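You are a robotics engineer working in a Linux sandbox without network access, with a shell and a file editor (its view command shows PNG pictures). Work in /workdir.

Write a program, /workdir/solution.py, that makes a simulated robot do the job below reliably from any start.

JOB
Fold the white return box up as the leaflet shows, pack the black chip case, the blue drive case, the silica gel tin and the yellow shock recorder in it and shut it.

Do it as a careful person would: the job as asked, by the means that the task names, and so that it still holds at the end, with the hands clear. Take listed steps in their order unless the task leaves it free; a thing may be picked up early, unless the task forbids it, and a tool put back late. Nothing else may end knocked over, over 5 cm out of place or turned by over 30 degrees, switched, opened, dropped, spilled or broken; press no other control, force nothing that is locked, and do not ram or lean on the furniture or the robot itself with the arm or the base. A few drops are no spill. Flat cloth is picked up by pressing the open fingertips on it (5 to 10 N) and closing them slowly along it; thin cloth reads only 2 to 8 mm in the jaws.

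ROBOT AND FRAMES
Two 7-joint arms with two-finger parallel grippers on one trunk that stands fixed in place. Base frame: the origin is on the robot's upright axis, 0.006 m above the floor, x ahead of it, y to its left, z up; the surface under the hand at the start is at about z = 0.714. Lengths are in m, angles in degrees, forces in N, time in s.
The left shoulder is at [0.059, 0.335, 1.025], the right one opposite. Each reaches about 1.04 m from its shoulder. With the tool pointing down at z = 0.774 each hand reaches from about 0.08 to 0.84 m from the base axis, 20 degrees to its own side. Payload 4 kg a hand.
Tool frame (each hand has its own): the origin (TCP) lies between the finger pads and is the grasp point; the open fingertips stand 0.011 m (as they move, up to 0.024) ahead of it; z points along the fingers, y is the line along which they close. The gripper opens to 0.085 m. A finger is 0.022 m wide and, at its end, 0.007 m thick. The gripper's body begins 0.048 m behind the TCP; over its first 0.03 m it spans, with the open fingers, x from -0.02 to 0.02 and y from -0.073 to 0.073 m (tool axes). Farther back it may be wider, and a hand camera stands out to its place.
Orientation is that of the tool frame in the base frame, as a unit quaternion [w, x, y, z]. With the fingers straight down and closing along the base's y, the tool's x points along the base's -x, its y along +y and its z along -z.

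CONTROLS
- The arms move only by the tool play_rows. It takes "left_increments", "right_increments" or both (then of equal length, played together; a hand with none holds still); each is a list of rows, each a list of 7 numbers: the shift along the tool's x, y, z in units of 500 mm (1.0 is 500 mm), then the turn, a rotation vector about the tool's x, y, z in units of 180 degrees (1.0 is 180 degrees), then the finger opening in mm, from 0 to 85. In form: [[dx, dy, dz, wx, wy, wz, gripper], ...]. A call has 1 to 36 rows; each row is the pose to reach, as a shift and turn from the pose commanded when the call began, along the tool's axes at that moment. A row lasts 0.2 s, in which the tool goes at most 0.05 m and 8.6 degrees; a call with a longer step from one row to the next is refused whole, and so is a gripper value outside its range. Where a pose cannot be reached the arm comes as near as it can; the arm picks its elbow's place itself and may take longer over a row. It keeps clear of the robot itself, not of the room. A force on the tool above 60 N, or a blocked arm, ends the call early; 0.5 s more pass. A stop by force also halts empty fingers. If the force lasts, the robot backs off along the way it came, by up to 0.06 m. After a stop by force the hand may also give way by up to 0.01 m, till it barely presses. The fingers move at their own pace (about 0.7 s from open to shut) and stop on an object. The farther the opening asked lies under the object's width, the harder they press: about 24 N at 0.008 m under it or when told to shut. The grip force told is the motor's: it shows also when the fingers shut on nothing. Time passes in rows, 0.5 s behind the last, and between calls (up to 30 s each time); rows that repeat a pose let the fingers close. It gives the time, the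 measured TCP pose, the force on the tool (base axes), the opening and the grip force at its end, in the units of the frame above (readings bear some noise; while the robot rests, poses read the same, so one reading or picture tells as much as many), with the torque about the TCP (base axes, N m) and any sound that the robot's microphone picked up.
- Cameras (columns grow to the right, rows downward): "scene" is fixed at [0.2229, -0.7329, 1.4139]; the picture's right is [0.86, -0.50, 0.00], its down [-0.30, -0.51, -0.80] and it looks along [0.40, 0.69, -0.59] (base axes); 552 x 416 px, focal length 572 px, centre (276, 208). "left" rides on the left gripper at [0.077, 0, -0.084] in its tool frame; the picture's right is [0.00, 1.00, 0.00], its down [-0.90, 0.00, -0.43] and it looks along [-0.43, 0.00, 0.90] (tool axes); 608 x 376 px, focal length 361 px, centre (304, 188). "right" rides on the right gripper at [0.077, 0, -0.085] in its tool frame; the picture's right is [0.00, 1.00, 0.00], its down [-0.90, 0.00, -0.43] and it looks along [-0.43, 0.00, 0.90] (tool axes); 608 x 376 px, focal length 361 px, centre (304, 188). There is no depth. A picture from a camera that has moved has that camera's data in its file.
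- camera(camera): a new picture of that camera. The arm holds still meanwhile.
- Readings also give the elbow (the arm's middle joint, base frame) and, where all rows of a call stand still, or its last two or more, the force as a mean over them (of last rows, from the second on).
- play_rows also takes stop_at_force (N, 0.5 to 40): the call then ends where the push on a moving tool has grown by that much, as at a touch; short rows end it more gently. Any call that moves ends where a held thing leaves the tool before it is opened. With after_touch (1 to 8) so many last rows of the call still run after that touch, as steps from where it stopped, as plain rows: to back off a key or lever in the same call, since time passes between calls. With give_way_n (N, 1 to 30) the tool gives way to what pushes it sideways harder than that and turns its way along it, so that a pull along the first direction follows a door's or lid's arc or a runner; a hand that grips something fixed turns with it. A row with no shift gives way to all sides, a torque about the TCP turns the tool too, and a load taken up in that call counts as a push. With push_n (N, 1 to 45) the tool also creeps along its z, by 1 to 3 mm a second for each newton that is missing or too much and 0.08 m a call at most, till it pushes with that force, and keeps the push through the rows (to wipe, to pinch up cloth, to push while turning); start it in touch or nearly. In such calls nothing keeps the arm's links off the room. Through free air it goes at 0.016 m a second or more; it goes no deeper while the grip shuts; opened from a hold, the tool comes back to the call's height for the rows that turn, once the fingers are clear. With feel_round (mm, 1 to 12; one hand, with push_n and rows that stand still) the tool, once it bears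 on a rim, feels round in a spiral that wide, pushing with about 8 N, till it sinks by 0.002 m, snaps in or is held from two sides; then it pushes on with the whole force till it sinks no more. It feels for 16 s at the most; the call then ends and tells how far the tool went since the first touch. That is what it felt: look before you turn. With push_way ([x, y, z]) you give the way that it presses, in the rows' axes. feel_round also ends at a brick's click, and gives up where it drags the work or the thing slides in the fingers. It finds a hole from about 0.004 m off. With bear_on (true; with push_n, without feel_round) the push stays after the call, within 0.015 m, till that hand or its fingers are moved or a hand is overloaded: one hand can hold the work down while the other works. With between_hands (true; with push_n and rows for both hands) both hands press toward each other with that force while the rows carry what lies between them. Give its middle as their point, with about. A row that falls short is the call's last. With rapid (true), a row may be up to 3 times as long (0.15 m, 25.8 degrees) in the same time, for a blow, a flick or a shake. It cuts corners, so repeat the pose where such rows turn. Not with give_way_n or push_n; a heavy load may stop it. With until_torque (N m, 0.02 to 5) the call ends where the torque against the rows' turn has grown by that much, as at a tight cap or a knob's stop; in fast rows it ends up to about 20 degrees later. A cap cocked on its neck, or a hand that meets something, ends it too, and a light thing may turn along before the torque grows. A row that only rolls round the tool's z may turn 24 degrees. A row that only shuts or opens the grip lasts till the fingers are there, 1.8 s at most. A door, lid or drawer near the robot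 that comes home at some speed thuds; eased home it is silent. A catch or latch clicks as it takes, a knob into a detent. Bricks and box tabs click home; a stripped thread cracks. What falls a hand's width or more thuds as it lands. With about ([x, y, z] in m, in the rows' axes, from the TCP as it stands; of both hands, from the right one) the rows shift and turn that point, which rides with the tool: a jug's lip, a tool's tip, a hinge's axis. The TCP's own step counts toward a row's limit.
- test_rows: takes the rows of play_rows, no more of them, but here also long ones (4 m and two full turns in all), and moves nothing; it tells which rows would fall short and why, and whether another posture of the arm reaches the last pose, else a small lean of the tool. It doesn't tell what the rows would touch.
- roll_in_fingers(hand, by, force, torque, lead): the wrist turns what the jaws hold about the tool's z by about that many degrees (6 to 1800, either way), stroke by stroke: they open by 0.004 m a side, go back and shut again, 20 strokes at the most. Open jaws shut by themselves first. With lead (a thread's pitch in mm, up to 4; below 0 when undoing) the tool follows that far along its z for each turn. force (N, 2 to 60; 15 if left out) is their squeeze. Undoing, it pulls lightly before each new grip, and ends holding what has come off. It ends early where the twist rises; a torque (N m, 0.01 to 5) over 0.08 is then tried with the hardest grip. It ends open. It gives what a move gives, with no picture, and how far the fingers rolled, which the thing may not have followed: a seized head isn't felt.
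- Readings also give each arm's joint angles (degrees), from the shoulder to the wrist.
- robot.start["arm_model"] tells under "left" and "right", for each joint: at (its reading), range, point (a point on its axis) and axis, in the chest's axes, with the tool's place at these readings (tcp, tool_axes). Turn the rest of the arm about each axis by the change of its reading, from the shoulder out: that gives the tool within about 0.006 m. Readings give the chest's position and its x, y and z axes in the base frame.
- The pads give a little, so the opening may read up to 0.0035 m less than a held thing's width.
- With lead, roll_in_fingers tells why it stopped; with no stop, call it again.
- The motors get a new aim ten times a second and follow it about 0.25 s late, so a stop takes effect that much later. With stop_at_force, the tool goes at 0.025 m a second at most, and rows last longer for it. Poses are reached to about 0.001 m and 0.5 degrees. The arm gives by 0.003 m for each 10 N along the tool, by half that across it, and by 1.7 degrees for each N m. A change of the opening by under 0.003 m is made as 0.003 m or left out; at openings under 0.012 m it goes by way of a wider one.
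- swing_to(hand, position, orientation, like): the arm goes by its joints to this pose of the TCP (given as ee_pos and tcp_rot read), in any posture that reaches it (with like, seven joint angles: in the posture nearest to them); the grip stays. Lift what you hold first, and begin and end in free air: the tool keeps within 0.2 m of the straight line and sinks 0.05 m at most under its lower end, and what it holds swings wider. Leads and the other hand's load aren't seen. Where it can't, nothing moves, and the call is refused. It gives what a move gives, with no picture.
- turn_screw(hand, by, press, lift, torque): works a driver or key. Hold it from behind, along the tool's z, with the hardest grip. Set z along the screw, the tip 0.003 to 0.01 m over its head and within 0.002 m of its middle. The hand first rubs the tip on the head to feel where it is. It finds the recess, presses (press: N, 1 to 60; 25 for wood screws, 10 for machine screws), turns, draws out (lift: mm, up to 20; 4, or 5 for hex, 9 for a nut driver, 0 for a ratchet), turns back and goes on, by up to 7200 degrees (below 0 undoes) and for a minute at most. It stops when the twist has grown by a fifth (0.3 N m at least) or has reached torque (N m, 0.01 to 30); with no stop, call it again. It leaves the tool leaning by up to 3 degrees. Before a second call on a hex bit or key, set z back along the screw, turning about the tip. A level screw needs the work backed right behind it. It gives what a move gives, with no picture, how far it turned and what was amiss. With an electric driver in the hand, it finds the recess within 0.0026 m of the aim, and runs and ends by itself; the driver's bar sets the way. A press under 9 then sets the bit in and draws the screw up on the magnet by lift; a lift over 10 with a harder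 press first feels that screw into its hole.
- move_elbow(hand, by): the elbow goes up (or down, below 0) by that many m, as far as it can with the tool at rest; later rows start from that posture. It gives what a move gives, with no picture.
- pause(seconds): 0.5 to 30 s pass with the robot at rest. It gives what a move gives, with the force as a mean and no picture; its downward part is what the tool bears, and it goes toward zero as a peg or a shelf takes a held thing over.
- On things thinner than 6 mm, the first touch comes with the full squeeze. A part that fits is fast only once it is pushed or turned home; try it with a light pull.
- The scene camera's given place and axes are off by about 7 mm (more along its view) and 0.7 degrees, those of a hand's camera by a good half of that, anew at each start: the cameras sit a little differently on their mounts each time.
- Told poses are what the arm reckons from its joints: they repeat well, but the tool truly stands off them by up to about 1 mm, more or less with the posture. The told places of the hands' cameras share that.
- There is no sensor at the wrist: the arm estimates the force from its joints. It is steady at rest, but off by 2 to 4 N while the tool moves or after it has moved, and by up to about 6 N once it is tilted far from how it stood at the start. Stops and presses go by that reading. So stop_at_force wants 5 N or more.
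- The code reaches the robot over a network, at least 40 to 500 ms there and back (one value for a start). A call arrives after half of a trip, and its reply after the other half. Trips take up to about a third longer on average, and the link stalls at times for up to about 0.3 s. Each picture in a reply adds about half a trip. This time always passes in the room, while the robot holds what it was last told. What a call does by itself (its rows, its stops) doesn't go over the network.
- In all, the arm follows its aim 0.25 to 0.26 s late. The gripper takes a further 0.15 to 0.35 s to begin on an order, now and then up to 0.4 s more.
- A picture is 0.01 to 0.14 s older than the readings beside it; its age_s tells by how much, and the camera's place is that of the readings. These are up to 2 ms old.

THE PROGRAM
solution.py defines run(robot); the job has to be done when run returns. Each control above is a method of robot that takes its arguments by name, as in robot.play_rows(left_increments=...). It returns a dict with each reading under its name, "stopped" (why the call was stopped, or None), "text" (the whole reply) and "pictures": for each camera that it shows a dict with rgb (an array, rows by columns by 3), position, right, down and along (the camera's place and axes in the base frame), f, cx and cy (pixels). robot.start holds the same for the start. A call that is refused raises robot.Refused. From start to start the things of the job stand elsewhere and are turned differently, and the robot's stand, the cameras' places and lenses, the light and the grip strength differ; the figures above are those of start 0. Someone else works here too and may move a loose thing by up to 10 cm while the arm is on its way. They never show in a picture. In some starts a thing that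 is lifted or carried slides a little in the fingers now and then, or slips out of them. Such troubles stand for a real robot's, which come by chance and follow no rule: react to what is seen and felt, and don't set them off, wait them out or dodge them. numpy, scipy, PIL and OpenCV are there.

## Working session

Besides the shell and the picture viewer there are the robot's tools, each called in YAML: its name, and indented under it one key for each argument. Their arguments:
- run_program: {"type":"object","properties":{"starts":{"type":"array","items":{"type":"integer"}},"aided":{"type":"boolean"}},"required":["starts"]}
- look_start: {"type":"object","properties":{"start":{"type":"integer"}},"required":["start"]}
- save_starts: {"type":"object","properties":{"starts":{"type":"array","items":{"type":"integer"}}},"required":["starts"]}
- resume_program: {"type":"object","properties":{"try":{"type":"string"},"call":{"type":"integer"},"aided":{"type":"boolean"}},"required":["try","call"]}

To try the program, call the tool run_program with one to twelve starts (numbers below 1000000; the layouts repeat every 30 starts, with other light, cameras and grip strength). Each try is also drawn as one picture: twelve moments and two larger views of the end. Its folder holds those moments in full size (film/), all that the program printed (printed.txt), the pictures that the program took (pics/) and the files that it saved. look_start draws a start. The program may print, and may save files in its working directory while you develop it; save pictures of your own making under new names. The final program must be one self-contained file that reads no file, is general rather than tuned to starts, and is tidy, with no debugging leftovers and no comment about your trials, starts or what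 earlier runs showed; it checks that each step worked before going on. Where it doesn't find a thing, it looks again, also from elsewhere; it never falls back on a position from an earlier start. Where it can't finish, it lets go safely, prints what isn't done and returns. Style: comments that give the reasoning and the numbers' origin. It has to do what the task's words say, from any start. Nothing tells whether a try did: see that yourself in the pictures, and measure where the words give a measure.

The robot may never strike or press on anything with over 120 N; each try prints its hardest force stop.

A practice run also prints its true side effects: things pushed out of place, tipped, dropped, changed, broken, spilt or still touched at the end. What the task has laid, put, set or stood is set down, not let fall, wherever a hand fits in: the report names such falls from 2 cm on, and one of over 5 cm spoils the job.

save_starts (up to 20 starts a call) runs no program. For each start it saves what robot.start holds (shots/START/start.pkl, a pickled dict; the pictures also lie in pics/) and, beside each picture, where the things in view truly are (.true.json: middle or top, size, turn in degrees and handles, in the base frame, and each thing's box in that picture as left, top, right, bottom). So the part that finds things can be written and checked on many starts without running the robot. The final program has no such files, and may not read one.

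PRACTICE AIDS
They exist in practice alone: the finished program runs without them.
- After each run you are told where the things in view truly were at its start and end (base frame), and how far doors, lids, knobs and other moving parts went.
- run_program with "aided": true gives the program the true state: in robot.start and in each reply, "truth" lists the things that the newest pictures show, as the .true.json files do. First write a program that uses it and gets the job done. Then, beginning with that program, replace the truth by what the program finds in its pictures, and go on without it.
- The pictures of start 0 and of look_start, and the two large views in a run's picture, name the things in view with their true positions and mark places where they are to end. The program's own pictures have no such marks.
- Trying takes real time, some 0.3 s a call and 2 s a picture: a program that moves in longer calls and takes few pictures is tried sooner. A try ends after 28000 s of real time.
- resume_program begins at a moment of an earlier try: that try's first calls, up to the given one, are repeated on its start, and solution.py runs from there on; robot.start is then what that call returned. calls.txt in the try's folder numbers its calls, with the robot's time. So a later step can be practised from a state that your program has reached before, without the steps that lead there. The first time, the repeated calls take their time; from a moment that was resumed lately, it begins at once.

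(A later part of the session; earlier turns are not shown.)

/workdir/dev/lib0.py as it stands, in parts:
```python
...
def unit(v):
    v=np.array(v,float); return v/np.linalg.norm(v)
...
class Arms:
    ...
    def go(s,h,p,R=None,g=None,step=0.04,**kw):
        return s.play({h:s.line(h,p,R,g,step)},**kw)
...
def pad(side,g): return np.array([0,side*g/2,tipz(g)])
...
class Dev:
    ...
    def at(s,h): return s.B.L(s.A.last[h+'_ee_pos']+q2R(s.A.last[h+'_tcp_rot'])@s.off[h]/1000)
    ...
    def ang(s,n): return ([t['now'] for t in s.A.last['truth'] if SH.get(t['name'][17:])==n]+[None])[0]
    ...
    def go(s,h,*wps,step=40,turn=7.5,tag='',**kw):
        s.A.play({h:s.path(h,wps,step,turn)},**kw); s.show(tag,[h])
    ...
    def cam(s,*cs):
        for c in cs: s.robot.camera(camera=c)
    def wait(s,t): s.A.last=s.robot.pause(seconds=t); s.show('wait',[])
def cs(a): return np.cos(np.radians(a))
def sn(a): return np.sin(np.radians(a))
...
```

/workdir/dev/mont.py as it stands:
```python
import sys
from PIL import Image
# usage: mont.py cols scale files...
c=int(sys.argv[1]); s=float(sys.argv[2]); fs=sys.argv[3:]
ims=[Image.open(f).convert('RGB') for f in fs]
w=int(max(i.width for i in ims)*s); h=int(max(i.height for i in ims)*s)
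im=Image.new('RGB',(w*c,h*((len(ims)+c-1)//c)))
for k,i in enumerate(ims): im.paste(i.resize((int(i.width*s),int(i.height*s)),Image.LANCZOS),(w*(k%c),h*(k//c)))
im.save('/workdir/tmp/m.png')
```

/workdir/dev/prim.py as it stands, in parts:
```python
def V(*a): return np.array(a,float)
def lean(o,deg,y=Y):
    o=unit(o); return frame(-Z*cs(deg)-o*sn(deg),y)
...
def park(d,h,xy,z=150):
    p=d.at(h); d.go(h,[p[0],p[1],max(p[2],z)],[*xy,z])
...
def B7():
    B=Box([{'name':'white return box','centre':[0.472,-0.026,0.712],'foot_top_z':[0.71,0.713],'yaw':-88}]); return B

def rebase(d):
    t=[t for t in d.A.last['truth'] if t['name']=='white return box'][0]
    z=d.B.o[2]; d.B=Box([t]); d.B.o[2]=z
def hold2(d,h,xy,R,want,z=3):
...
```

View /workdir/tmp/m.png

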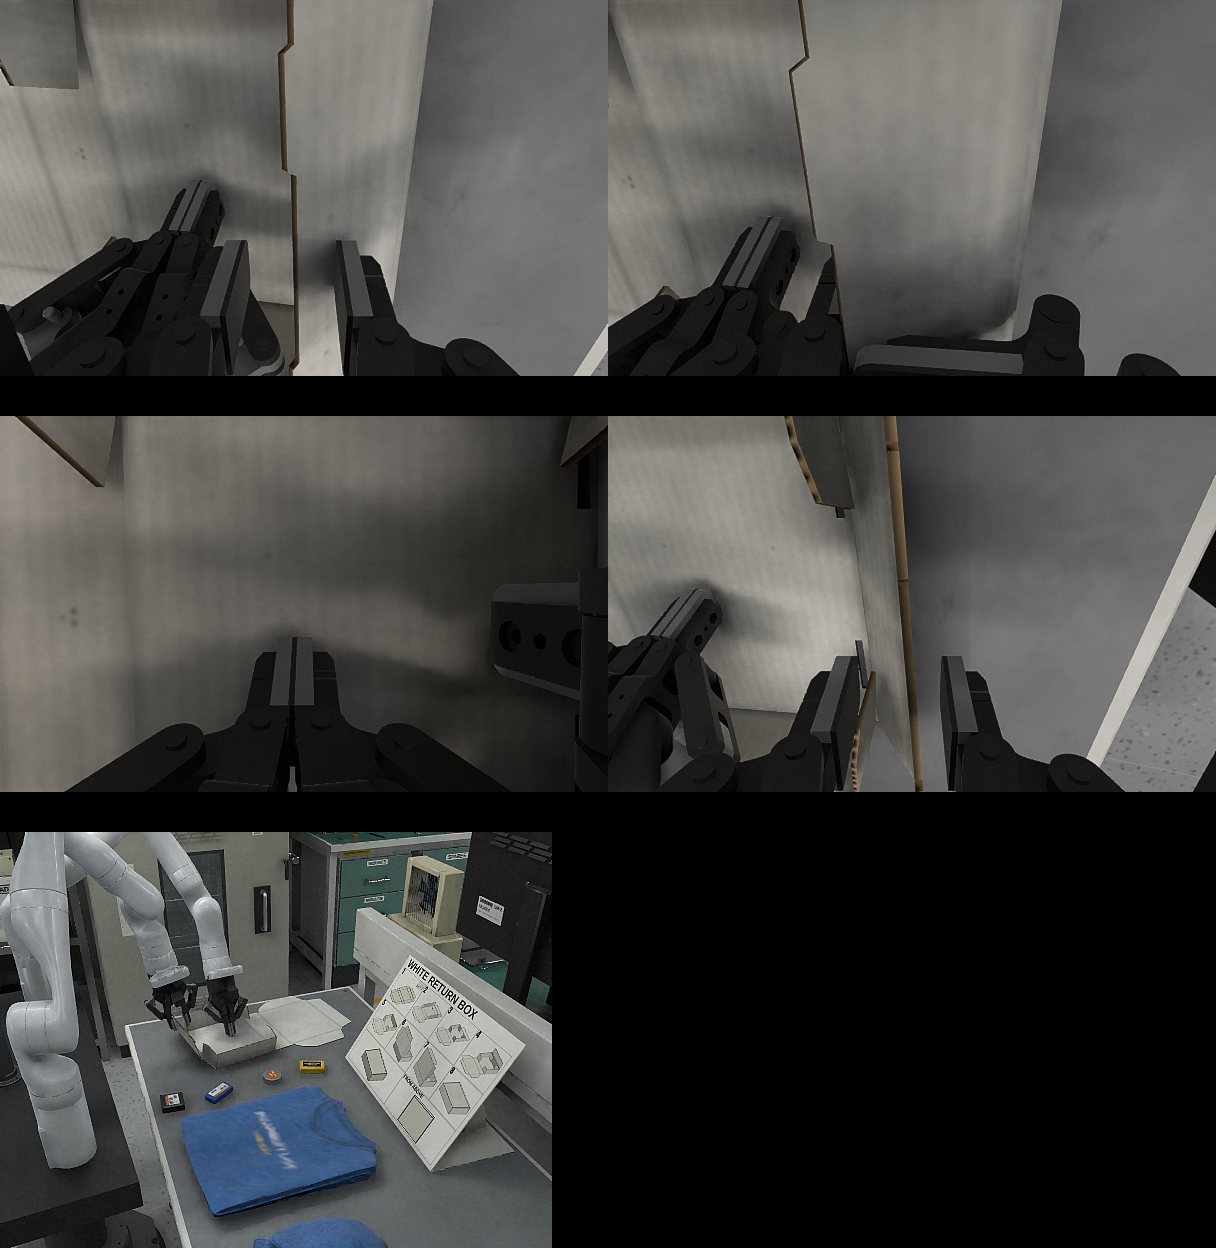

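```bash
cd /workdir; cat > dev/e4.py <<'E'
def run(robot):
    try: main(robot)
    except SystemExit: pass
def main(robot):
    d=Dev(robot,B7()); rebase(d)
    hold2(d,'left',(50,10),lean(Y,20,-X),[6,0,32])
    h='right'
    H=V(-141,0,1.5); o=-X; w=52; g=30; inter=9
    u=lambda a:o*cs(a)+Z*sn(a)
    P=lambda a,r: H+r*u(a)
    Q=lambda a,f,r: V(-86.5,0,1.5)+54.5*u(a)+r*u(a+f)
    d.go(h,P(0,w+5)-1.5*Z,P(0,w-inter)-1.5*Z,step=3,tag='scoop')
    d.go(h,*[P(a,w-inter) for a in np.arange(6,49,6)])
    d.go(h,P(30,w-3),P(20,w+3),P(15,w+10),P(0,w+10),step=8)
    T=lambda a,f: Q(a,f,52)-11*u(max(a+f,90))+5*X*(a+f<90)
    d.go(h,T(0,14),*[T(0,f) for f in np.arange(20,51,6)],step=6)
    d.go(h,*[T(0,f) for f in np.arange(56,99,6)])
    d.go(h,*[T(0,f) for f in np.arange(86,30,-12)],P(35,60),P(50,75),[-190,0,65])
    g=45; lead=pad(-1,g)+[0,-7,0]
    d.go(h,([-200,0,65],lean(o,0,-X),g,lead),[-200,0,24])
    d.go(h,*[T(0,f)-8*X for f in np.arange(44,81,6)],Q(5,90,42),Q(8,100,42))
    for a0 in (10,30,50):
        d.go(h,*[Q(a,102,42) for a in np.arange(a0+5,a0+21,5)])
    d.cam('right')
    d.go(h,Q(75,102,42),Q(80,100,42))
    d.go(h,Q(85,96,42),Q(90,91,42))
    d.go(h,Q(85,96,42),Q(80,101,42))
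    d.cam('right','left')
    d.go(h,Q(85,96,42),Q(88,94,42))
    d.go(h,Q(88,100,42),Q(88,106,42))
    d.cam('right','scene')
E
cat runs/013_start7/state.txt dev/lib0.py dev/prim.py dev/e4.py > solution.py
```

```text
(no output)
```

resume_program:
  try: "013_start7"
  call: 57
  aided: true

```text
start 7: the program ran to its end; ended at 191 s after 25 calls; force stops 0; side effects: rb box is still touched; picture: runs/020_start7/film.png
truly, at the start (base frame, m): white return box middle [0.472, -0.026, 0.712], turned -88.0 degrees; black chip case middle [0.285, -0.227, 0.719], turned 82.0 degrees; white return box inside top [0.474, -0.026, 0.713], turned -88.0 degrees; blue drive case middle [0.394, -0.236, 0.719], turned -150.0 degrees; silica gel tin middle [0.53, -0.228, 0.719], turned -90.0 degrees; yellow shock recorder middle [0.636, -0.23, 0.719], turned 154.0 degrees; folded blue t-shirt middle [0.446, -0.462, 0.74], turned -92.0 degrees; folded blue t-shirt middle [0.464, -0.458, 0.719], turned -95.0 degrees; white return box front wall middle [0.36, -0.03, 0.712], turned to -0.0 degrees (shut 90.0, open 0.0); white return box wall top middle [0.331, -0.031, 0.712], turned to -0.0 degrees (shut 90.0, open 0.0); white return box inner wall middle [0.302, -0.032, 0.712], turned to -0.0 degrees (shut 90.0, open 0.0); white return box left front ear middle [0.355, 0.097, 0.712], turned to -0.0 degrees (shut 90.0, open 0.0); white return box left side middle [0.467, 0.101, 0.712], turned to 0.0 degrees (shut 90.0, open 0.0); white return box right front ear middle [0.364, -0.157, 0.712], turned to -0.0 degrees (shut 90.0, open 0.0); return box leaflet middle [0.807, -0.439, 0.843], turned -96.0 degrees; white return box right side middle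 [0.476, -0.153, 0.712], turned to 0.0 degrees (shut 90.0, open 0.0)
truly, at the end (base frame, m): white return box middle [0.474, -0.027, 0.712], turned -88.0 degrees; black chip case middle [0.285, -0.227, 0.719], turned 82.0 degrees; white return box inside top [0.476, -0.027, 0.713], turned -88.0 degrees; blue drive case middle [0.394, -0.236, 0.719], turned -150.0 degrees; silica gel tin middle [0.53, -0.228, 0.719], turned -90.0 degrees; yellow shock recorder middle [0.636, -0.23, 0.719], turned 154.0 degrees; white return box back wall middle [0.586, -0.023, 0.712], turned to 0.0 degrees (shut 90.0, open 0.0); white return box front wall middle [0.362, -0.031, 0.712], turned to 0.3 degrees (shut 90.0, open 0.0); white return box right front ear middle [0.389, -0.108, 0.743], turned to 80.7 degrees (shut 90.0, open 0.0); white return box left front ear middle [0.383, 0.049, 0.744], turned to 79.4 degrees (shut 90.0, open 0.0); white return box wall top middle [0.333, -0.032, 0.714], turned to 22.3 degrees (shut 90.0, open 0.0); white return box inner wall middle [0.309, -0.033, 0.728], turned to 10.4 degrees (shut 90.0, open 0.0); white return box right back ear middle [0.562, -0.102, 0.742], turned to 87.1 degrees (shut 90.0, open 0.0); white return box left side middle [0.47, 0.081, 0.737], turned to 75.8 degrees (shut 90.0, open 0.0); white return box right side middle [0.478, -0.133, 0.737], turned to 78.7 degrees (shut 90.0, open 0.0); white return box lid middle [0.693, -0.019, 0.712], turned to -0.0 degrees (shut 90.0, open 0.0)
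truly, parts that move: white return box front wall turns from 90 (shut) to 0 (open) degrees: -0 at the start, -0 to 12.7 on the way, 0.3 at the end; white return box wall top turns from 90 (shut) to 0 (open) degrees: -0 at the start, -0 to 51.4 on the way, 22.3 at the end; white return box inner wall turns from 90 (shut) to 0 (open) degrees: -0 at the start, -0 to 27.2 on the way, 10.4 at the end; white return box left front ear turns from 90 (shut) to 0 (open) degrees: -0 at the start, -0 to 79.4 on the way, 79.4 at the end; white return box left side turns from 90 (shut) to 0 (open) degrees: 0 at the start, 0 to 75.8 on the way, 75.8 at the end; white return box right front ear turns from 90 (shut) to 0 (open) degrees: -0 at the start, -0 to 80.7 on the way, 80.7 at the end; white return box right side turns from 90 (shut) to 0 (open) degrees: 0 at the start, 0 to 78.7 on the way, 78.7 at the end; white return box left back ear turns from 90 (shut) to 0 (open) degrees: 86.1 at the start, 86.1 to 86.1 on the way, 86.1 at the end
```

```bash
cd /workdir; cat runs/020_start7/log.txt; ls runs/020_start7/pics
```

```text
resume 155.7 155.7
160s  l:[50.6 9.3 18.0] F[0 1 1] g0 box[0 0 2]0/0 LBE=86 RBE=87 LS=76 RFE=81 LFE=79 RS=79  
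161s hold l:[51.3 9.7 6.2] F[-5 5 22] g0  
162s hold l:[51.3 9.6 6.3] F[2 2 26] g0  
163s hold l:[50.9 9.7 6.5] F[4 1 30] g0  
166s scoop r:[-192.0 -0.8 1.3] F[-14 0 5] g32  
168s  r:[-179.0 -1.4 34.4] F[-16 0 6] g32 IW=22 WT=17  
170s  r:[-202.7 -0.3 1.6] F[0 0 2] g30 IW=5 WT=2  
173s  r:[-172.6 -1.0 31.1] F[-8 0 1] g31 box[1 -0 2]0/0 IW=25 WT=20 FW=5  
175s  r:[-139.0 -0.6 42.9] F[-7 -0 1] g31 IW=27 WT=51 FW=13  
177s  r:[-190.6 -0.5 65.0] F[0 -1 -1] g30 IW=11 WT=23 FW=1  
179s  r:[-199.7 -0.5 23.8] F[-0 1 1] g45 box[0 0 2]0/0  
182s  r:[-128.7 0.3 49.2] F[-1 -0 -0] g45  
183s  r:[-106.0 0.2 60.4] F[-1 0 -2] g45  
184s  r:[-84.8 -0.3 63.1] F[-1 0 -1] g45  
186s  r:[-63.6 0.2 58.9] F[-0 -1 -1] g45  
187s  r:[-54.3 0.8 55.7] F[-1 1 -1] g45  
188s  r:[-45.5 -0.3 55.5] F[-1 1 -0] g45  
189s  r:[-54.3 0.4 55.1] F[2 1 -2] g45  
190s  r:[-46.9 0.4 55.1] F[-2 -0 -1] g45  
191s  r:[-48.8 -0.1 46.4] F[1 0 1] g45  
096_right.json
096_right.png
100_right.json
100_right.png
101_left.json
101_left.png
104_right.json
104_right.png
105_scene.json
105_scene.png
```

```bash
cd /workdir; sed -n 56,72p runs/020_start7/calls.txt; cat > dev/e4.py <<'E'
def run(robot):
    try: main(robot)
    except SystemExit: pass
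def main(robot):
    d=Dev(robot,B7()); rebase(d)
    h='right'
    H=V(-141,0,1.5); o=-X; w=52; g=30; inter=9
    u=lambda a:o*cs(a)+Z*sn(a)
    P=lambda a,r: H+r*u(a)
    Q=lambda a,f,r: V(-86.5,0,1.5)+54.5*u(a)+r*u(a+f)
    T=lambda a,f: Q(a,f,52)-18*u(max(a+f,90))
    g=45; lead=pad(-1,g)+[0,-7,0]
    d.go(h,[-200,0,11])
    d.go(h,*[T(0,f) for f in np.arange(32,63,6)])
    d.go(h,*[T(0,f) for f in np.arange(68,87,6)],Q(5,90,38),Q(8,100,38))
    if d.ang('WT')<30: return
    for a0 in (10,30,50):
        d.go(h,*[Q(a,102,40) for a in np.arange(a0+5,a0+21,5)])
    d.cam('right')
    d.go(h,Q(75,102,42),Q(80,100,42))
    d.go(h,Q(85,96,42),Q(90,91,42))
    d.go(h,Q(85,96,42),Q(80,101,42))
    d.cam('right','left')
    d.go(h,Q(85,96,42),Q(88,94,42))
    d.go(h,Q(88,100,42),Q(88,106,42))
    d.cam('right','scene')
E
cat runs/020_start7/state.txt dev/lib0.py dev/prim.py dev/e4.py > solution.py
```

```text
56 154.5 s camera
57 155.7 s play_rows
58 159.8 s play_rows
59 161.2 s play_rows
60 162.2 s play_rows
61 163.0 s play_rows
62 165.6 s play_rows
63 167.8 s play_rows
64 170.3 s play_rows
65 172.7 s play_rows
66 174.9 s play_rows
67 177.0 s play_rows
68 178.6 s play_rows
69 181.7 s play_rows
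70 183.1 s play_rows
71 184.4 s play_rows
72 185.8 s play_rows
```

resume_program:
  try: "020_start7"
  call: 68
  aided: true

```text
start 7: the program ran to its end; ended at 193 s after 16 calls; force stops 0; side effects: rb box is still touched; rb box front is still touched; rb box inner is still touched; picture: runs/021_start7/film.png
truly, at the start (base frame, m): white return box middle [0.472, -0.026, 0.712], turned -88.0 degrees; black chip case middle [0.285, -0.227, 0.719], turned 82.0 degrees; white return box inside top [0.474, -0.026, 0.713], turned -88.0 degrees; blue drive case middle [0.394, -0.236, 0.719], turned -150.0 degrees; silica gel tin middle [0.53, -0.228, 0.719], turned -90.0 degrees; yellow shock recorder middle [0.636, -0.23, 0.719], turned 154.0 degrees; folded blue t-shirt middle [0.446, -0.462, 0.74], turned -92.0 degrees; folded blue t-shirt middle [0.464, -0.458, 0.719], turned -95.0 degrees; white return box front wall middle [0.36, -0.03, 0.712], turned to -0.0 degrees (shut 90.0, open 0.0); white return box wall top middle [0.331, -0.031, 0.712], turned to -0.0 degrees (shut 90.0, open 0.0); white return box inner wall middle [0.302, -0.032, 0.712], turned to -0.0 degrees (shut 90.0, open 0.0); white return box left front ear middle [0.355, 0.097, 0.712], turned to -0.0 degrees (shut 90.0, open 0.0); white return box left side middle [0.467, 0.101, 0.712], turned to 0.0 degrees (shut 90.0, open 0.0); white return box right front ear middle [0.364, -0.157, 0.712], turned to -0.0 degrees (shut 90.0, open 0.0); return box leaflet middle [0.807, -0.439, 0.843], turned -96.0 degrees; white return box right side middle [0.476, -0.153, 0.712], turned to 0.0 degrees (shut 90.0, open 0.0)
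truly, at the end (base frame, m): white return box middle [0.474, -0.027, 0.712], turned -88.0 degrees; black chip case middle [0.285, -0.227, 0.719], turned 82.0 degrees; white return box inside top [0.476, -0.027, 0.713], turned -88.0 degrees; blue drive case middle [0.394, -0.236, 0.719], turned -150.0 degrees; silica gel tin middle [0.53, -0.228, 0.719], turned -90.0 degrees; yellow shock recorder middle [0.636, -0.23, 0.719], turned 154.0 degrees; white return box inner wall middle [0.411, -0.029, 0.773], turned to 22.3 degrees (shut 90.0, open 0.0); white return box wall top middle [0.384, -0.03, 0.765], turned to 60.6 degrees (shut 90.0, open 0.0); white return box front wall middle [0.384, -0.03, 0.737], turned to 82.1 degrees (shut 90.0, open 0.0); white return box back wall middle [0.587, -0.023, 0.712], turned to 0.0 degrees (shut 90.0, open 0.0); white return box right front ear middle [0.398, -0.108, 0.742], turned to 97.5 degrees (shut 90.0, open 0.0); white return box right back ear middle [0.562, -0.102, 0.742], turned to 87.1 degrees (shut 90.0, open 0.0); white return box left side middle [0.47, 0.08, 0.737], turned to 78.2 degrees (shut 90.0, open 0.0); white return box right side middle [0.478, -0.133, 0.737], turned to 79.4 degrees (shut 90.0, open 0.0); white return box lid middle [0.694, -0.019, 0.712], turned to -0.0 degrees (shut 90.0, open 0.0); white return box left lid wing middle [0.692, 0.098, 0.712], turned to 0.0 degrees (shut 90.0, open 0.0)
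truly, parts that move: white return box front wall turns from 90 (shut) to 0 (open) degrees: -0 at the start, -0 to 87.2 on the way, 82.1 at the end; white return box wall top turns from 90 (shut) to 0 (open) degrees: -0 at the start, -0 to 64.7 on the way, 60.6 at the end; white return box inner wall turns from 90 (shut) to 0 (open) degrees: -0 at the start, -0 to 27.2 on the way, 22.3 at the end; white return box left front ear turns from 90 (shut) to 0 (open) degrees: -0 at the start, -0 to 107.8 on the way, 100.5 at the end; white return box left side turns from 90 (shut) to 0 (open) degrees: 0 at the start, 0 to 78.2 on the way, 78.2 at the end; white return box right front ear turns from 90 (shut) to 0 (open) degrees: -0 at the start, -0 to 104.7 on the way, 97.5 at the end; white return box right side turns from 90 (shut) to 0 (open) degrees: 0 at the start, 0 to 79.4 on the way, 79.4 at the end; white return box left back ear turns from 90 (shut) to 0 (open) degrees: 86.1 at the start, 86.1 to 86.1 on the way, 86.1 at the end
```

```bash
cd /workdir; cat runs/021_start7/log.txt; python dev/mont.py 2 1 runs/021_start7/pics/*.png
```

```text
resume 178.6 178.6
179s  r:[-199.4 -0.5 11.2] F[-0 1 0] g45 box[0 0 2]0/0 IW=11 LBE=86 WT=23 RBE=87 LS=76 RS=79 LFE=79 RFE=81  
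181s  r:[-167.3 -0.2 30.2] F[-4 0 2] g44 IW=22 WT=46  
183s  r:[-131.1 -0.2 45.3] F[-5 0 -1] g45 IW=25 WT=65 FW=16  
184s  r:[-108.4 -0.3 58.3] F[-5 0 0] g46 IW=23 FW=37  
186s  r:[-87.3 -0.3 62.8] F[-3 0 1] g46 WT=63 FW=53  
187s  r:[-66.0 -0.3 60.1] F[-4 1 2] g47 FW=68 RFE=84 LFE=85  
188s  r:[-53.2 -0.3 57.2] F[-3 -0 3] g47 IW=21 FW=78 RFE=95 LFE=99  
189s  r:[-44.5 -0.1 56.4] F[-2 2 2] g47 IW=19 WT=58 FW=87 RFE=105 LFE=108  
190s  r:[-50.8 -0.4 57.7] F[1 -0 5] g48 WT=60 FW=82 RFE=97 LFE=100  
191s  r:[-46.1 -0.4 56.2] F[-2 1 3] g47 FW=85 RFE=102 LFE=105 LS=78  
193s  r:[-45.5 -0.3 49.5] F[1 -0 7] g48 IW=22 FW=82 RFE=98 LFE=100  
```

View /workdir/tmp/m.png

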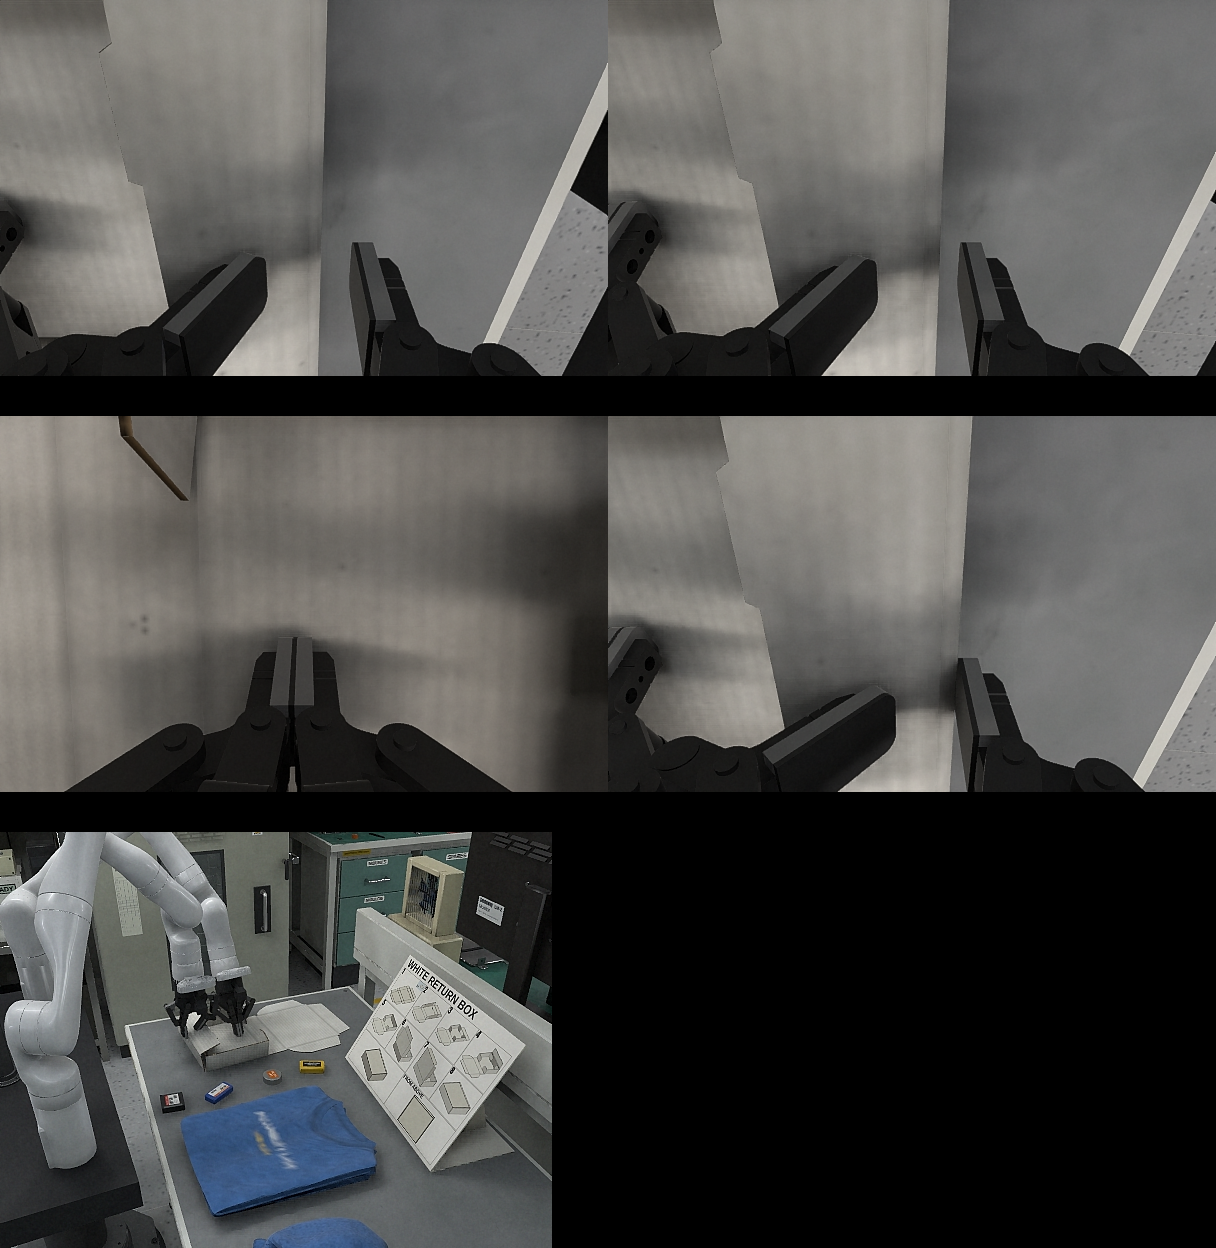

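```bash
cd /workdir; cat > dev/e4.py <<'E'
def run(robot):
    try: main(robot)
    except SystemExit: pass
def main(robot):
    d=Dev(robot,B7()); rebase(d)
    h='right'
    o=-X
    u=lambda a:o*cs(a)+Z*sn(a)
    y=-50
    Q=lambda a,f,r: V(-86.5,y,1.5)+54.5*u(a)+r*u(a+f)
    T=lambda a,f: Q(a,f,52)-18*u(max(a+f,90))
    lead=pad(0,0)+[0,-7,0]
    d.go(h,([-200,y,24],None,0,lead),[-200,y,24],[-200,y,24],[-200,y,11])
    d.go(h,*[T(0,f) for f in np.arange(32,87,6)],Q(5,90,38),Q(8,100,38))
    if d.ang('WT')<30: return
    d.go(h,*[Q(a,102,40) for a in np.arange(15,51,5)])
    d.go(h,*[Q(a,102,40) for a in np.arange(55,71,5)])
    d.go(h,Q(75,102,42),Q(80,100,42))
    d.go(h,Q(85,96,42),Q(90,91,42))
    d.go(h,Q(85,100,42),Q(80,110,42))
    d.go(h,Q(85,105,42),Q(90,100,42))
    d.go(h,Q(85,110,42),Q(80,120,42))
    d.go(h,Q(85,115,42),Q(90,110,42))
    d.go(h,Q(90,116,42),Q(90,122,42))
    d.go(h,Q(90,128,42),Q(90,134,42))
    d.cam('right','scene')
E
cat runs/020_start7/state.txt dev/lib0.py dev/prim.py dev/e4.py > solution.py
```

```text
(no output)
```

resume_program:
  try: "020_start7"
  call: 68
  aided: true

```text
start 7: the program ran to its end; ended at 195 s after 14 calls; force stops 0; side effects: rb box is still touched; rb box inner is still touched; picture: runs/022_start7/film.png
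truly, at the start (base frame, m): white return box middle [0.472, -0.026, 0.712], turned -88.0 degrees; black chip case middle [0.285, -0.227, 0.719], turned 82.0 degrees; white return box inside top [0.474, -0.026, 0.713], turned -88.0 degrees; blue drive case middle [0.394, -0.236, 0.719], turned -150.0 degrees; silica gel tin middle [0.53, -0.228, 0.719], turned -90.0 degrees; yellow shock recorder middle [0.636, -0.23, 0.719], turned 154.0 degrees; folded blue t-shirt middle [0.446, -0.462, 0.74], turned -92.0 degrees; folded blue t-shirt middle [0.464, -0.458, 0.719], turned -95.0 degrees; white return box front wall middle [0.36, -0.03, 0.712], turned to -0.0 degrees (shut 90.0, open 0.0); white return box wall top middle [0.331, -0.031, 0.712], turned to -0.0 degrees (shut 90.0, open 0.0); white return box inner wall middle [0.302, -0.032, 0.712], turned to -0.0 degrees (shut 90.0, open 0.0); white return box left front ear middle [0.355, 0.097, 0.712], turned to -0.0 degrees (shut 90.0, open 0.0); white return box left side middle [0.467, 0.101, 0.712], turned to 0.0 degrees (shut 90.0, open 0.0); white return box right front ear middle [0.364, -0.157, 0.712], turned to -0.0 degrees (shut 90.0, open 0.0); return box leaflet middle [0.807, -0.439, 0.843], turned -96.0 degrees; white return box right side middle [0.476, -0.153, 0.712], turned to 0.0 degrees (shut 90.0, open 0.0)
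truly, at the end (base frame, m): white return box middle [0.475, -0.031, 0.712], turned -85.0 degrees; black chip case middle [0.285, -0.227, 0.719], turned 82.0 degrees; white return box inside top [0.476, -0.03, 0.713], turned -85.0 degrees; blue drive case middle [0.394, -0.236, 0.719], turned -150.0 degrees; silica gel tin middle [0.53, -0.228, 0.719], turned -90.0 degrees; yellow shock recorder middle [0.636, -0.23, 0.719], turned 154.0 degrees; white return box inner wall middle [0.418, -0.035, 0.759], turned to 24.2 degrees (shut 90.0, open 0.0); white return box wall top middle [0.39, -0.038, 0.764], turned to 79.8 degrees (shut 90.0, open 0.0); white return box right front ear middle [0.407, -0.11, 0.737], turned to 108.1 degrees (shut 90.0, open 0.0); white return box left back ear middle [0.553, 0.049, 0.737], turned to 86.0 degrees (shut 90.0, open 0.0); white return box front wall middle [0.387, -0.038, 0.738], turned to 88.3 degrees (shut 90.0, open 0.0); white return box back wall middle [0.586, -0.021, 0.712], turned to 0.0 degrees (shut 90.0, open 0.0); white return box right side middle [0.483, -0.131, 0.738], turned to 91.1 degrees (shut 90.0, open 0.0); white return box right back ear middle [0.565, -0.096, 0.737], turned to 87.0 degrees (shut 90.0, open 0.0); white return box lid middle [0.693, -0.012, 0.712], turned to -0.0 degrees (shut 90.0, open 0.0); white return box left lid wing middle [0.687, 0.105, 0.712], turned to 0.0 degrees (shut 90.0, open 0.0)
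truly, parts that move: white return box front wall turns from 90 (shut) to 0 (open) degrees: -0 at the start, -0 to 92.9 on the way, 88.3 at the end; white return box wall top turns from 90 (shut) to 0 (open) degrees: -0 at the start, -0 to 80.6 on the way, 79.8 at the end; white return box inner wall turns from 90 (shut) to 0 (open) degrees: -0 at the start, -0 to 24.7 on the way, 24.2 at the end; white return box left front ear turns from 90 (shut) to 0 (open) degrees: -0 at the start, -0 to 122.7 on the way, 111.7 at the end; white return box left side turns from 90 (shut) to 0 (open) degrees: 0 at the start, 0 to 91.6 on the way, 91.6 at the end; white return box right front ear turns from 90 (shut) to 0 (open) degrees: -0 at the start, -0 to 119.7 on the way, 108.1 at the end; white return box right side turns from 90 (shut) to 0 (open) degrees: 0 at the start, 0 to 91.1 on the way, 91.1 at the end; white return box back wall turns from 90 (shut) to 0 (open) degrees: 0 at the start, 0 to 0 on the way, 0 at the end
```

```bash
cd /workdir; cat runs/022_start7/log.txt; python dev/mont.py 2 1 runs/022_start7/pics/*.png
```

```text
resume 178.6 178.6
180s  r:[-199.6 -50.4 11.2] F[0 1 0] g0 box[-0 -4 2]3/0 IW=10 WT=21 RBE=87 LS=76 RFE=81 RS=79 LFE=79  
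183s  r:[-131.0 -49.3 45.4] F[-5 2 -1] g0 box[1 -4 2]3/0 IW=25 WT=65 FW=17  
186s  r:[-87.4 -49.0 63.5] F[-4 3 2] g0 IW=22 WT=67 FW=57  
187s  r:[-65.1 -48.0 61.6] F[-4 3 5] g0 RFE=100 FW=78 LFE=104  
188s  r:[-53.6 -47.7 58.4] F[-3 3 6] g0 WT=65 RFE=116 FW=89 LS=81 RS=82 LFE=120  
189s  r:[-45.9 -49.1 57.7] F[-4 2 4] g0 IW=20 RFE=120 FW=93 LFE=123  
190s  r:[-50.2 -49.3 54.9] F[2 -0 12] g0 IW=22 WT=73 RFE=111 FW=88 LS=87 RS=87 LFE=114  
191s  r:[-45.8 -49.2 52.8] F[-4 1 8] g0 RFE=117 FW=91 RS=89 LS=90 LFE=120  
192s  r:[-49.0 -49.3 50.7] F[5 -1 18] g0 WT=80 RFE=108 FW=88 RS=91 LS=92 LFE=112  
193s  r:[-47.9 -49.4 50.3] F[-5 -0 18] g0  
194s  r:[-47.5 -49.4 49.9] F[-3 -4 32] g0  
195s  r:[-47.3 -49.4 49.7] F[1 -6 44] g0  
```

```bash
cd /workdir; cat > dev/e5.py <<'E'
def run(robot):
    try: main(robot)
    except SystemExit: pass
def main(robot):
    d=Dev(robot,B7()); rebase(d)
    h='left'
    P=lambda a,r: V(0,101.5,1.5)+r*(Y*cs(a)+Z*sn(a))+1.5*(Y*sn(a)-Z*cs(a))
    d.go(h,[0,150,90]); d.go(h,([0,150,90],lean(Y,10),0,pad(0,0)+[0,-7,0]),[0,150,90],[0,150,90],P(50,44))
    d.go(h,*[P(a,44) for a in range(60,141,10)])
    for a in (150,158,166,174):
        d.go(h,P(a-4,44),P(a,44)); d.wait(10)
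        d.go(h,*[P(a,44) for a in range(140,59,-10)]); d.wait(2)
        d.go(h,*[P(a,44) for a in range(60,141,10)])
    d.go(h,*[P(a,44) for a in range(140,59,-10)]); d.wait(20)
    d.cam('left','scene')
E
cat runs/011_start7/state.txt dev/lib0.py dev/prim.py dev/e5.py > solution.py
```

```text
(no output)
```

resume_program:
  try: "011_start7"
  call: 22
  aided: true

```text
start 7: the program ran to its end; ended at 188 s after 27 calls; force stops 0; side effects: rb box is still touched; picture: runs/023_start7/film.png
truly, at the start (base frame, m): white return box middle [0.472, -0.026, 0.712], turned -88.0 degrees; black chip case middle [0.285, -0.227, 0.719], turned 82.0 degrees; white return box inside top [0.474, -0.026, 0.713], turned -88.0 degrees; blue drive case middle [0.394, -0.236, 0.719], turned -150.0 degrees; silica gel tin middle [0.53, -0.228, 0.719], turned -90.0 degrees; yellow shock recorder middle [0.636, -0.23, 0.719], turned 154.0 degrees; folded blue t-shirt middle [0.446, -0.462, 0.74], turned -92.0 degrees; folded blue t-shirt middle [0.464, -0.458, 0.719], turned -95.0 degrees; white return box front wall middle [0.36, -0.03, 0.712], turned to -0.0 degrees (shut 90.0, open 0.0); white return box wall top middle [0.331, -0.031, 0.712], turned to -0.0 degrees (shut 90.0, open 0.0); white return box inner wall middle [0.302, -0.032, 0.712], turned to -0.0 degrees (shut 90.0, open 0.0); white return box left front ear middle [0.355, 0.097, 0.712], turned to -0.0 degrees (shut 90.0, open 0.0); white return box left side middle [0.467, 0.101, 0.712], turned to 0.0 degrees (shut 90.0, open 0.0); white return box right front ear middle [0.364, -0.157, 0.712], turned to -0.0 degrees (shut 90.0, open 0.0); return box leaflet middle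 [0.807, -0.439, 0.843], turned -96.0 degrees; white return box right side middle [0.476, -0.153, 0.712], turned to 0.0 degrees (shut 90.0, open 0.0)
truly, at the end (base frame, m): white return box middle [0.475, -0.025, 0.712], turned -88.0 degrees; black chip case middle [0.285, -0.227, 0.719], turned 82.0 degrees; white return box inside top [0.476, -0.025, 0.713], turned -88.0 degrees; blue drive case middle [0.394, -0.236, 0.719], turned -150.0 degrees; silica gel tin middle [0.53, -0.228, 0.719], turned -90.0 degrees; yellow shock recorder middle [0.636, -0.23, 0.719], turned 154.0 degrees; white return box left side middle [0.471, 0.073, 0.737], turned to 96.4 degrees (shut 90.0, open 0.0); white return box right side middle [0.479, -0.131, 0.737], turned to 81.5 degrees (shut 90.0, open 0.0); white return box left front ear middle [0.366, 0.09, 0.74], turned to -45.1 degrees (shut 90.0, open 0.0); white return box left back ear middle [0.574, 0.097, 0.739], turned to -45.1 degrees (shut 90.0, open 0.0); white return box front wall middle [0.363, -0.03, 0.712], turned to -0.0 degrees (shut 90.0, open 0.0); white return box back wall middle [0.587, -0.021, 0.712], turned to 0.0 degrees (shut 90.0, open 0.0); white return box right front ear middle [0.366, -0.135, 0.737], turned to -1.0 degrees (shut 90.0, open 0.0); white return box right back ear middle [0.59, -0.127, 0.737], turned to -1.0 degrees (shut 90.0, open 0.0); white return box wall top middle [0.334, -0.031, 0.712], turned to -0.0 degrees (shut 90.0, open 0.0); white return box inner wall middle [0.305, -0.032, 0.712], turned to -0.0 degrees (shut 90.0, open 0.0)
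truly, parts that move: white return box front wall turns from 90 (shut) to 0 (open) degrees: -0 at the start, -0 to -0 on the way, -0 at the end; white return box wall top turns from 90 (shut) to 0 (open) degrees: -0 at the start, -0 to -0 on the way, -0 at the end; white return box inner wall turns from 90 (shut) to 0 (open) degrees: -0 at the start, -0 to -0 on the way, -0 at the end; white return box left front ear turns from 90 (shut) to 0 (open) degrees: -0 at the start, -78.9 to -0 on the way, -45.1 at the end; white return box left side turns from 90 (shut) to 0 (open) degrees: 0 at the start, 0 to 161 on the way, 96.4 at the end; white return box right front ear turns from 90 (shut) to 0 (open) degrees: -0 at the start, -1 to -0 on the way, -1 at the end; white return box right side turns from 90 (shut) to 0 (open) degrees: 0 at the start, 0 to 81.5 on the way, 81.5 at the end; white return box back wall turns from 90 (shut) to 0 (open) degrees: 0 at the start, 0 to 0 on the way, 0 at the end
```

```bash
cd /workdir; cat runs/023_start7/log.txt
```

```text
resume 83.7 83.7
85s  l:[-0.9 149.4 90.5] F[1 -0 0] g30 box[0 0 2]0/0 RS=82 LS=81  
87s  l:[-0.3 130.7 34.7] F[3 -0 1] g0  
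89s  l:[-0.5 69.5 32.5] F[2 4 5] g0 LS=136 LFE=-2 LBE=-2  
90s  l:[-0.5 66.1 28.8] F[0 6 10] g0 LS=142 LFE=-13 LBE=-13  
101s wait box[1 -0 2]0/0 LS=144 LFE=-21 LBE=-21  
103s  l:[-0.1 125.4 41.3] F[0 1 5] g0 LS=65 LFE=-9 LBE=-9  
106s wait  
108s  l:[-0.1 69.1 31.8] F[1 2 2] g0 LS=137  
109s  l:[-0.2 63.9 25.8] F[-0 7 14] g0 LS=146 LFE=-25 LBE=-25  
120s wait LS=151 LFE=-47 LBE=-47  
122s  l:[-0.8 124.6 39.0] F[2 -0 0] g0 LS=90 LFE=-24 LBE=-24  
124s wait  
127s  l:[-0.2 69.4 31.8] F[1 -0 2] g0 LS=137  
128s  l:[-0.2 61.5 21.4] F[-2 5 13] g0 LS=153 LFE=-49 LBE=-49  
138s wait LS=159 LFE=-72 LBE=-72  
141s  l:[-0.1 125.0 39.5] F[1 0 1] g0 LS=95 LFE=-40 LBE=-40  
144s wait  
146s  l:[-0.4 69.1 31.8] F[2 1 4] g0 LS=137  
147s  l:[-0.1 59.3 16.4] F[-1 6 21] g0 LS=161 LFE=-78 LBE=-78  
158s wait  
160s  l:[-0.4 124.7 39.1] F[1 -0 2] g0 box[2 -0 2]0/0 LS=96 LFE=-45 LBE=-45  
162s wait  
165s  l:[-0.7 69.3 31.3] F[3 1 2] g0 LS=138  
167s  l:[-0.7 124.5 39.4] F[0 -2 1] g0 LS=96  
188s wait box[2 1 2]0/0  
```

```bash
cd /workdir; cat >> dev/prim.py <<'E'
def fold2(d,h,H,o,w,final,y,tilt=10,g=30,inter=9,dwell=0,lift=45,under=10):
    H=V(*H,1.5); o=unit(o); side=np.sign(o@y)
    u=lambda a:o*cs(a)+Z*sn(a)
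    P=lambda a,r: H+r*u(a)
    T=lambda a: P(a,w)-under*u(max(a,90))-o*np.interp(a,[60,90],[5,0])
    p=d.at(h)
    d.go(h,[p[0],p[1],max(p[2],90)],(P(0,w+5)+88*Z,lean(o,tilt,y),g,pad(side,g)),P(0,w+5)+8*Z)
    d.go(h,P(0,w+5)-1.5*Z,P(0,w-inter)-1.5*Z,step=4,tag='scoop')
    d.go(h,*[P(a,w-inter) for a in np.linspace(6,lift,7)],tag='lift')
    d.go(h,P(30,w-3),P(20,w+3),P(15,w+8),P(0,w+8),step=10,tag='rest')
    d.go(h,T(14),*[T(a) for a in np.arange(22,91,8)],step=8)
    d.go(h,*[T(a) for a in np.linspace(98,final,8)])
    if dwell: d.wait(dwell)
    d.go(h,*[T(a) for a in np.linspace(final,final*0.4,7)],P(final*0.4,w+20),tag='done')
def ear2(d,h,sx,sy,final,R,dwell=0,z=14,start=-30):
    H=V(83.3*sx,102*sy,z)
    def P(a,gap=0):
        u=V(sx*cs(a),-sy*sn(a),0); n=V(sx*sn(a),sy*cs(a),0)
        return H+np.interp(a,[30,120],[50,42])*u+n*(1.5+gap+11*abs(n@R[:,0])+11*abs(n@R[:,1]))
    p=d.at(h)
    d.go(h,[p[0],p[1],max(p[2],90)],(P(start,8)+57*Z,R,0,pad(0,0)),P(start,8))
    d.go(h,*[P(a) for a in np.linspace(start,50,7)],tag='ear')
    d.go(h,*[P(a) for a in np.linspace(62,final,7)],tag='ear')
    if dwell: d.wait(dwell)
    d.go(h,*[P(a) for a in np.linspace(final,50,6)],P(50)+50*Z,tag='ear')
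def run(robot):
    try: main(robot)
    except SystemExit: pass
E
cat > dev/e6.py <<'E'
def main(robot):
    d=Dev(robot,B7())
    hold2(d,'left',(0,25),lean(Y,22,-X),[0,4,30])
    fold2(d,'right',(0,-101.5),-Y,51.2,160,Y,dwell=10)
    park(d,'right',(0,-200)); park(d,'left',(0,200))
    hold2(d,'right',(0,-25),lean(-Y,22,-X),[0,-4,30]); rebase(d)
    fold2(d,'left',(0,101.5),Y,51.2,160,Y,dwell=10)
    d.cam('left','right')
    ear2(d,'left',-1,1,140,lean(Y,0),2)
    ear2(d,'left',1,1,140,lean(Y,0),2)
    park(d,'left',(0,200)); park(d,'right',(0,-200))
    hold2(d,'left',(45,25),lean(Y,22,-X),[4,0,32]); rebase(d)
    ear2(d,'right',1,-1,140,lean(Y,0),2)
    ear2(d,'right',-1,-1,140,lean(Y,0),2)
    d.cam('left','right')
    fold2(d,'right',(-141,0),-X,52,112,-X,lift=48)
    d.cam('left','right','scene')
E
cat dev/lib0.py dev/prim.py dev/e6.py > solution.py
```

```text
(no output)
```

run_program:
  starts: [7]
  aided: true

```text
start 7: the program ran to its end; ended at 150 s after 64 calls; force stops 0; side effects: rb box is still touched; picture: runs/024_start7/film.png
truly, at the start (base frame, m): white return box middle [0.472, -0.026, 0.712], turned -88.0 degrees; black chip case middle [0.285, -0.227, 0.719], turned 82.0 degrees; white return box inside top [0.474, -0.026, 0.713], turned -88.0 degrees; blue drive case middle [0.394, -0.236, 0.719], turned -150.0 degrees; silica gel tin middle [0.53, -0.228, 0.719], turned -90.0 degrees; yellow shock recorder middle [0.636, -0.23, 0.719], turned 154.0 degrees; folded blue t-shirt middle [0.446, -0.462, 0.74], turned -92.0 degrees; folded blue t-shirt middle [0.464, -0.458, 0.719], turned -95.0 degrees; white return box front wall middle [0.36, -0.03, 0.712], turned to -0.0 degrees (shut 90.0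, open 0.0); white return box wall top middle [0.331, -0.031, 0.712], turned to -0.0 degrees (shut 90.0, open 0.0); white return box inner wall middle [0.302, -0.032, 0.712], turned to -0.0 degrees (shut 90.0, open 0.0); white return box left front ear middle [0.355, 0.097, 0.712], turned to -0.0 degrees (shut 90.0, open 0.0); white return box left side middle [0.467, 0.101, 0.712], turned to 0.0 degrees (shut 90.0, open 0.0); white return box right front ear middle [0.364, -0.157, 0.712], turned to -0.0 degrees (shut 90.0, open 0.0); return box leaflet middle [0.807, -0.439, 0.843], turned -96.0 degrees; white return box right side middle [0.476, -0.153, 0.712], turned to 0.0 degrees (shut 90.0, open 0.0)
truly, at the end (base frame, m): white return box middle [0.472, -0.023, 0.712], turned -88.0 degrees; black chip case middle [0.285, -0.227, 0.719], turned 82.0 degrees; white return box inside top [0.474, -0.023, 0.713], turned -88.0 degrees; blue drive case middle [0.394, -0.236, 0.719], turned -150.0 degrees; silica gel tin middle [0.53, -0.228, 0.719], turned -90.0 degrees; yellow shock recorder middle [0.636, -0.23, 0.719], turned 154.0 degrees; white return box inner wall middle [0.313, -0.03, 0.736], turned to 10.3 degrees (shut 90.0, open 0.0); white return box left back ear middle [0.56, 0.055, 0.739], turned to 75.9 degrees (shut 90.0, open 0.0); white return box back wall middle [0.585, -0.019, 0.712], turned to 0.0 degrees (shut 90.0, open 0.0); white return box left side middle [0.468, 0.079, 0.738], turned to 86.9 degrees (shut 90.0, open 0.0); white return box wall top middle [0.332, -0.029, 0.715], turned to 37.3 degrees (shut 90.0, open 0.0); white return box front wall middle [0.36, -0.028, 0.712], turned to 1.0 degrees (shut 90.0, open 0.0); white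 return box right back ear middle [0.565, -0.095, 0.739], turned to 76.2 degrees (shut 90.0, open 0.0); white return box left front ear middle [0.379, 0.047, 0.739], turned to 76.3 degrees (shut 90.0, open 0.0); white return box right front ear middle [0.386, -0.101, 0.739], turned to 77.7 degrees (shut 90.0, open 0.0); white return box right side middle [0.477, -0.126, 0.738], turned to 87.1 degrees (shut 90.0, open 0.0)
truly, parts that move: white return box front wall turns from 90 (shut) to 0 (open) degrees: -0 at the start, -0 to 13.5 on the way, 1 at the end; white return box wall top turns from 90 (shut) to 0 (open) degrees: -0 at the start, -0 to 76.7 on the way, 37.3 at the end; white return box inner wall turns from 90 (shut) to 0 (open) degrees: -0 at the start, -0 to 25.2 on the way, 10.3 at the end; white return box left front ear turns from 90 (shut) to 0 (open) degrees: -0 at the start, -65.8 to 137.4 on the way, 76.3 at the end; white return box left side turns from 90 (shut) to 0 (open) degrees: 0 at the start, 0 to 156.9 on the way, 86.9 at the end; white return box right front ear turns from 90 (shut) to 0 (open) degrees: -0 at the start, -59.9 to 140 on the way, 77.7 at the end; white return box right side turns from 90 (shut) to 0 (open) degrees: 0 at the start, 0 to 155.1 on the way, 87.1 at the end; white return box back wall turns from 90 (shut) to 0 (open) degrees: -0 at the start, -0 to -0 on the way, 0 at the end
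```

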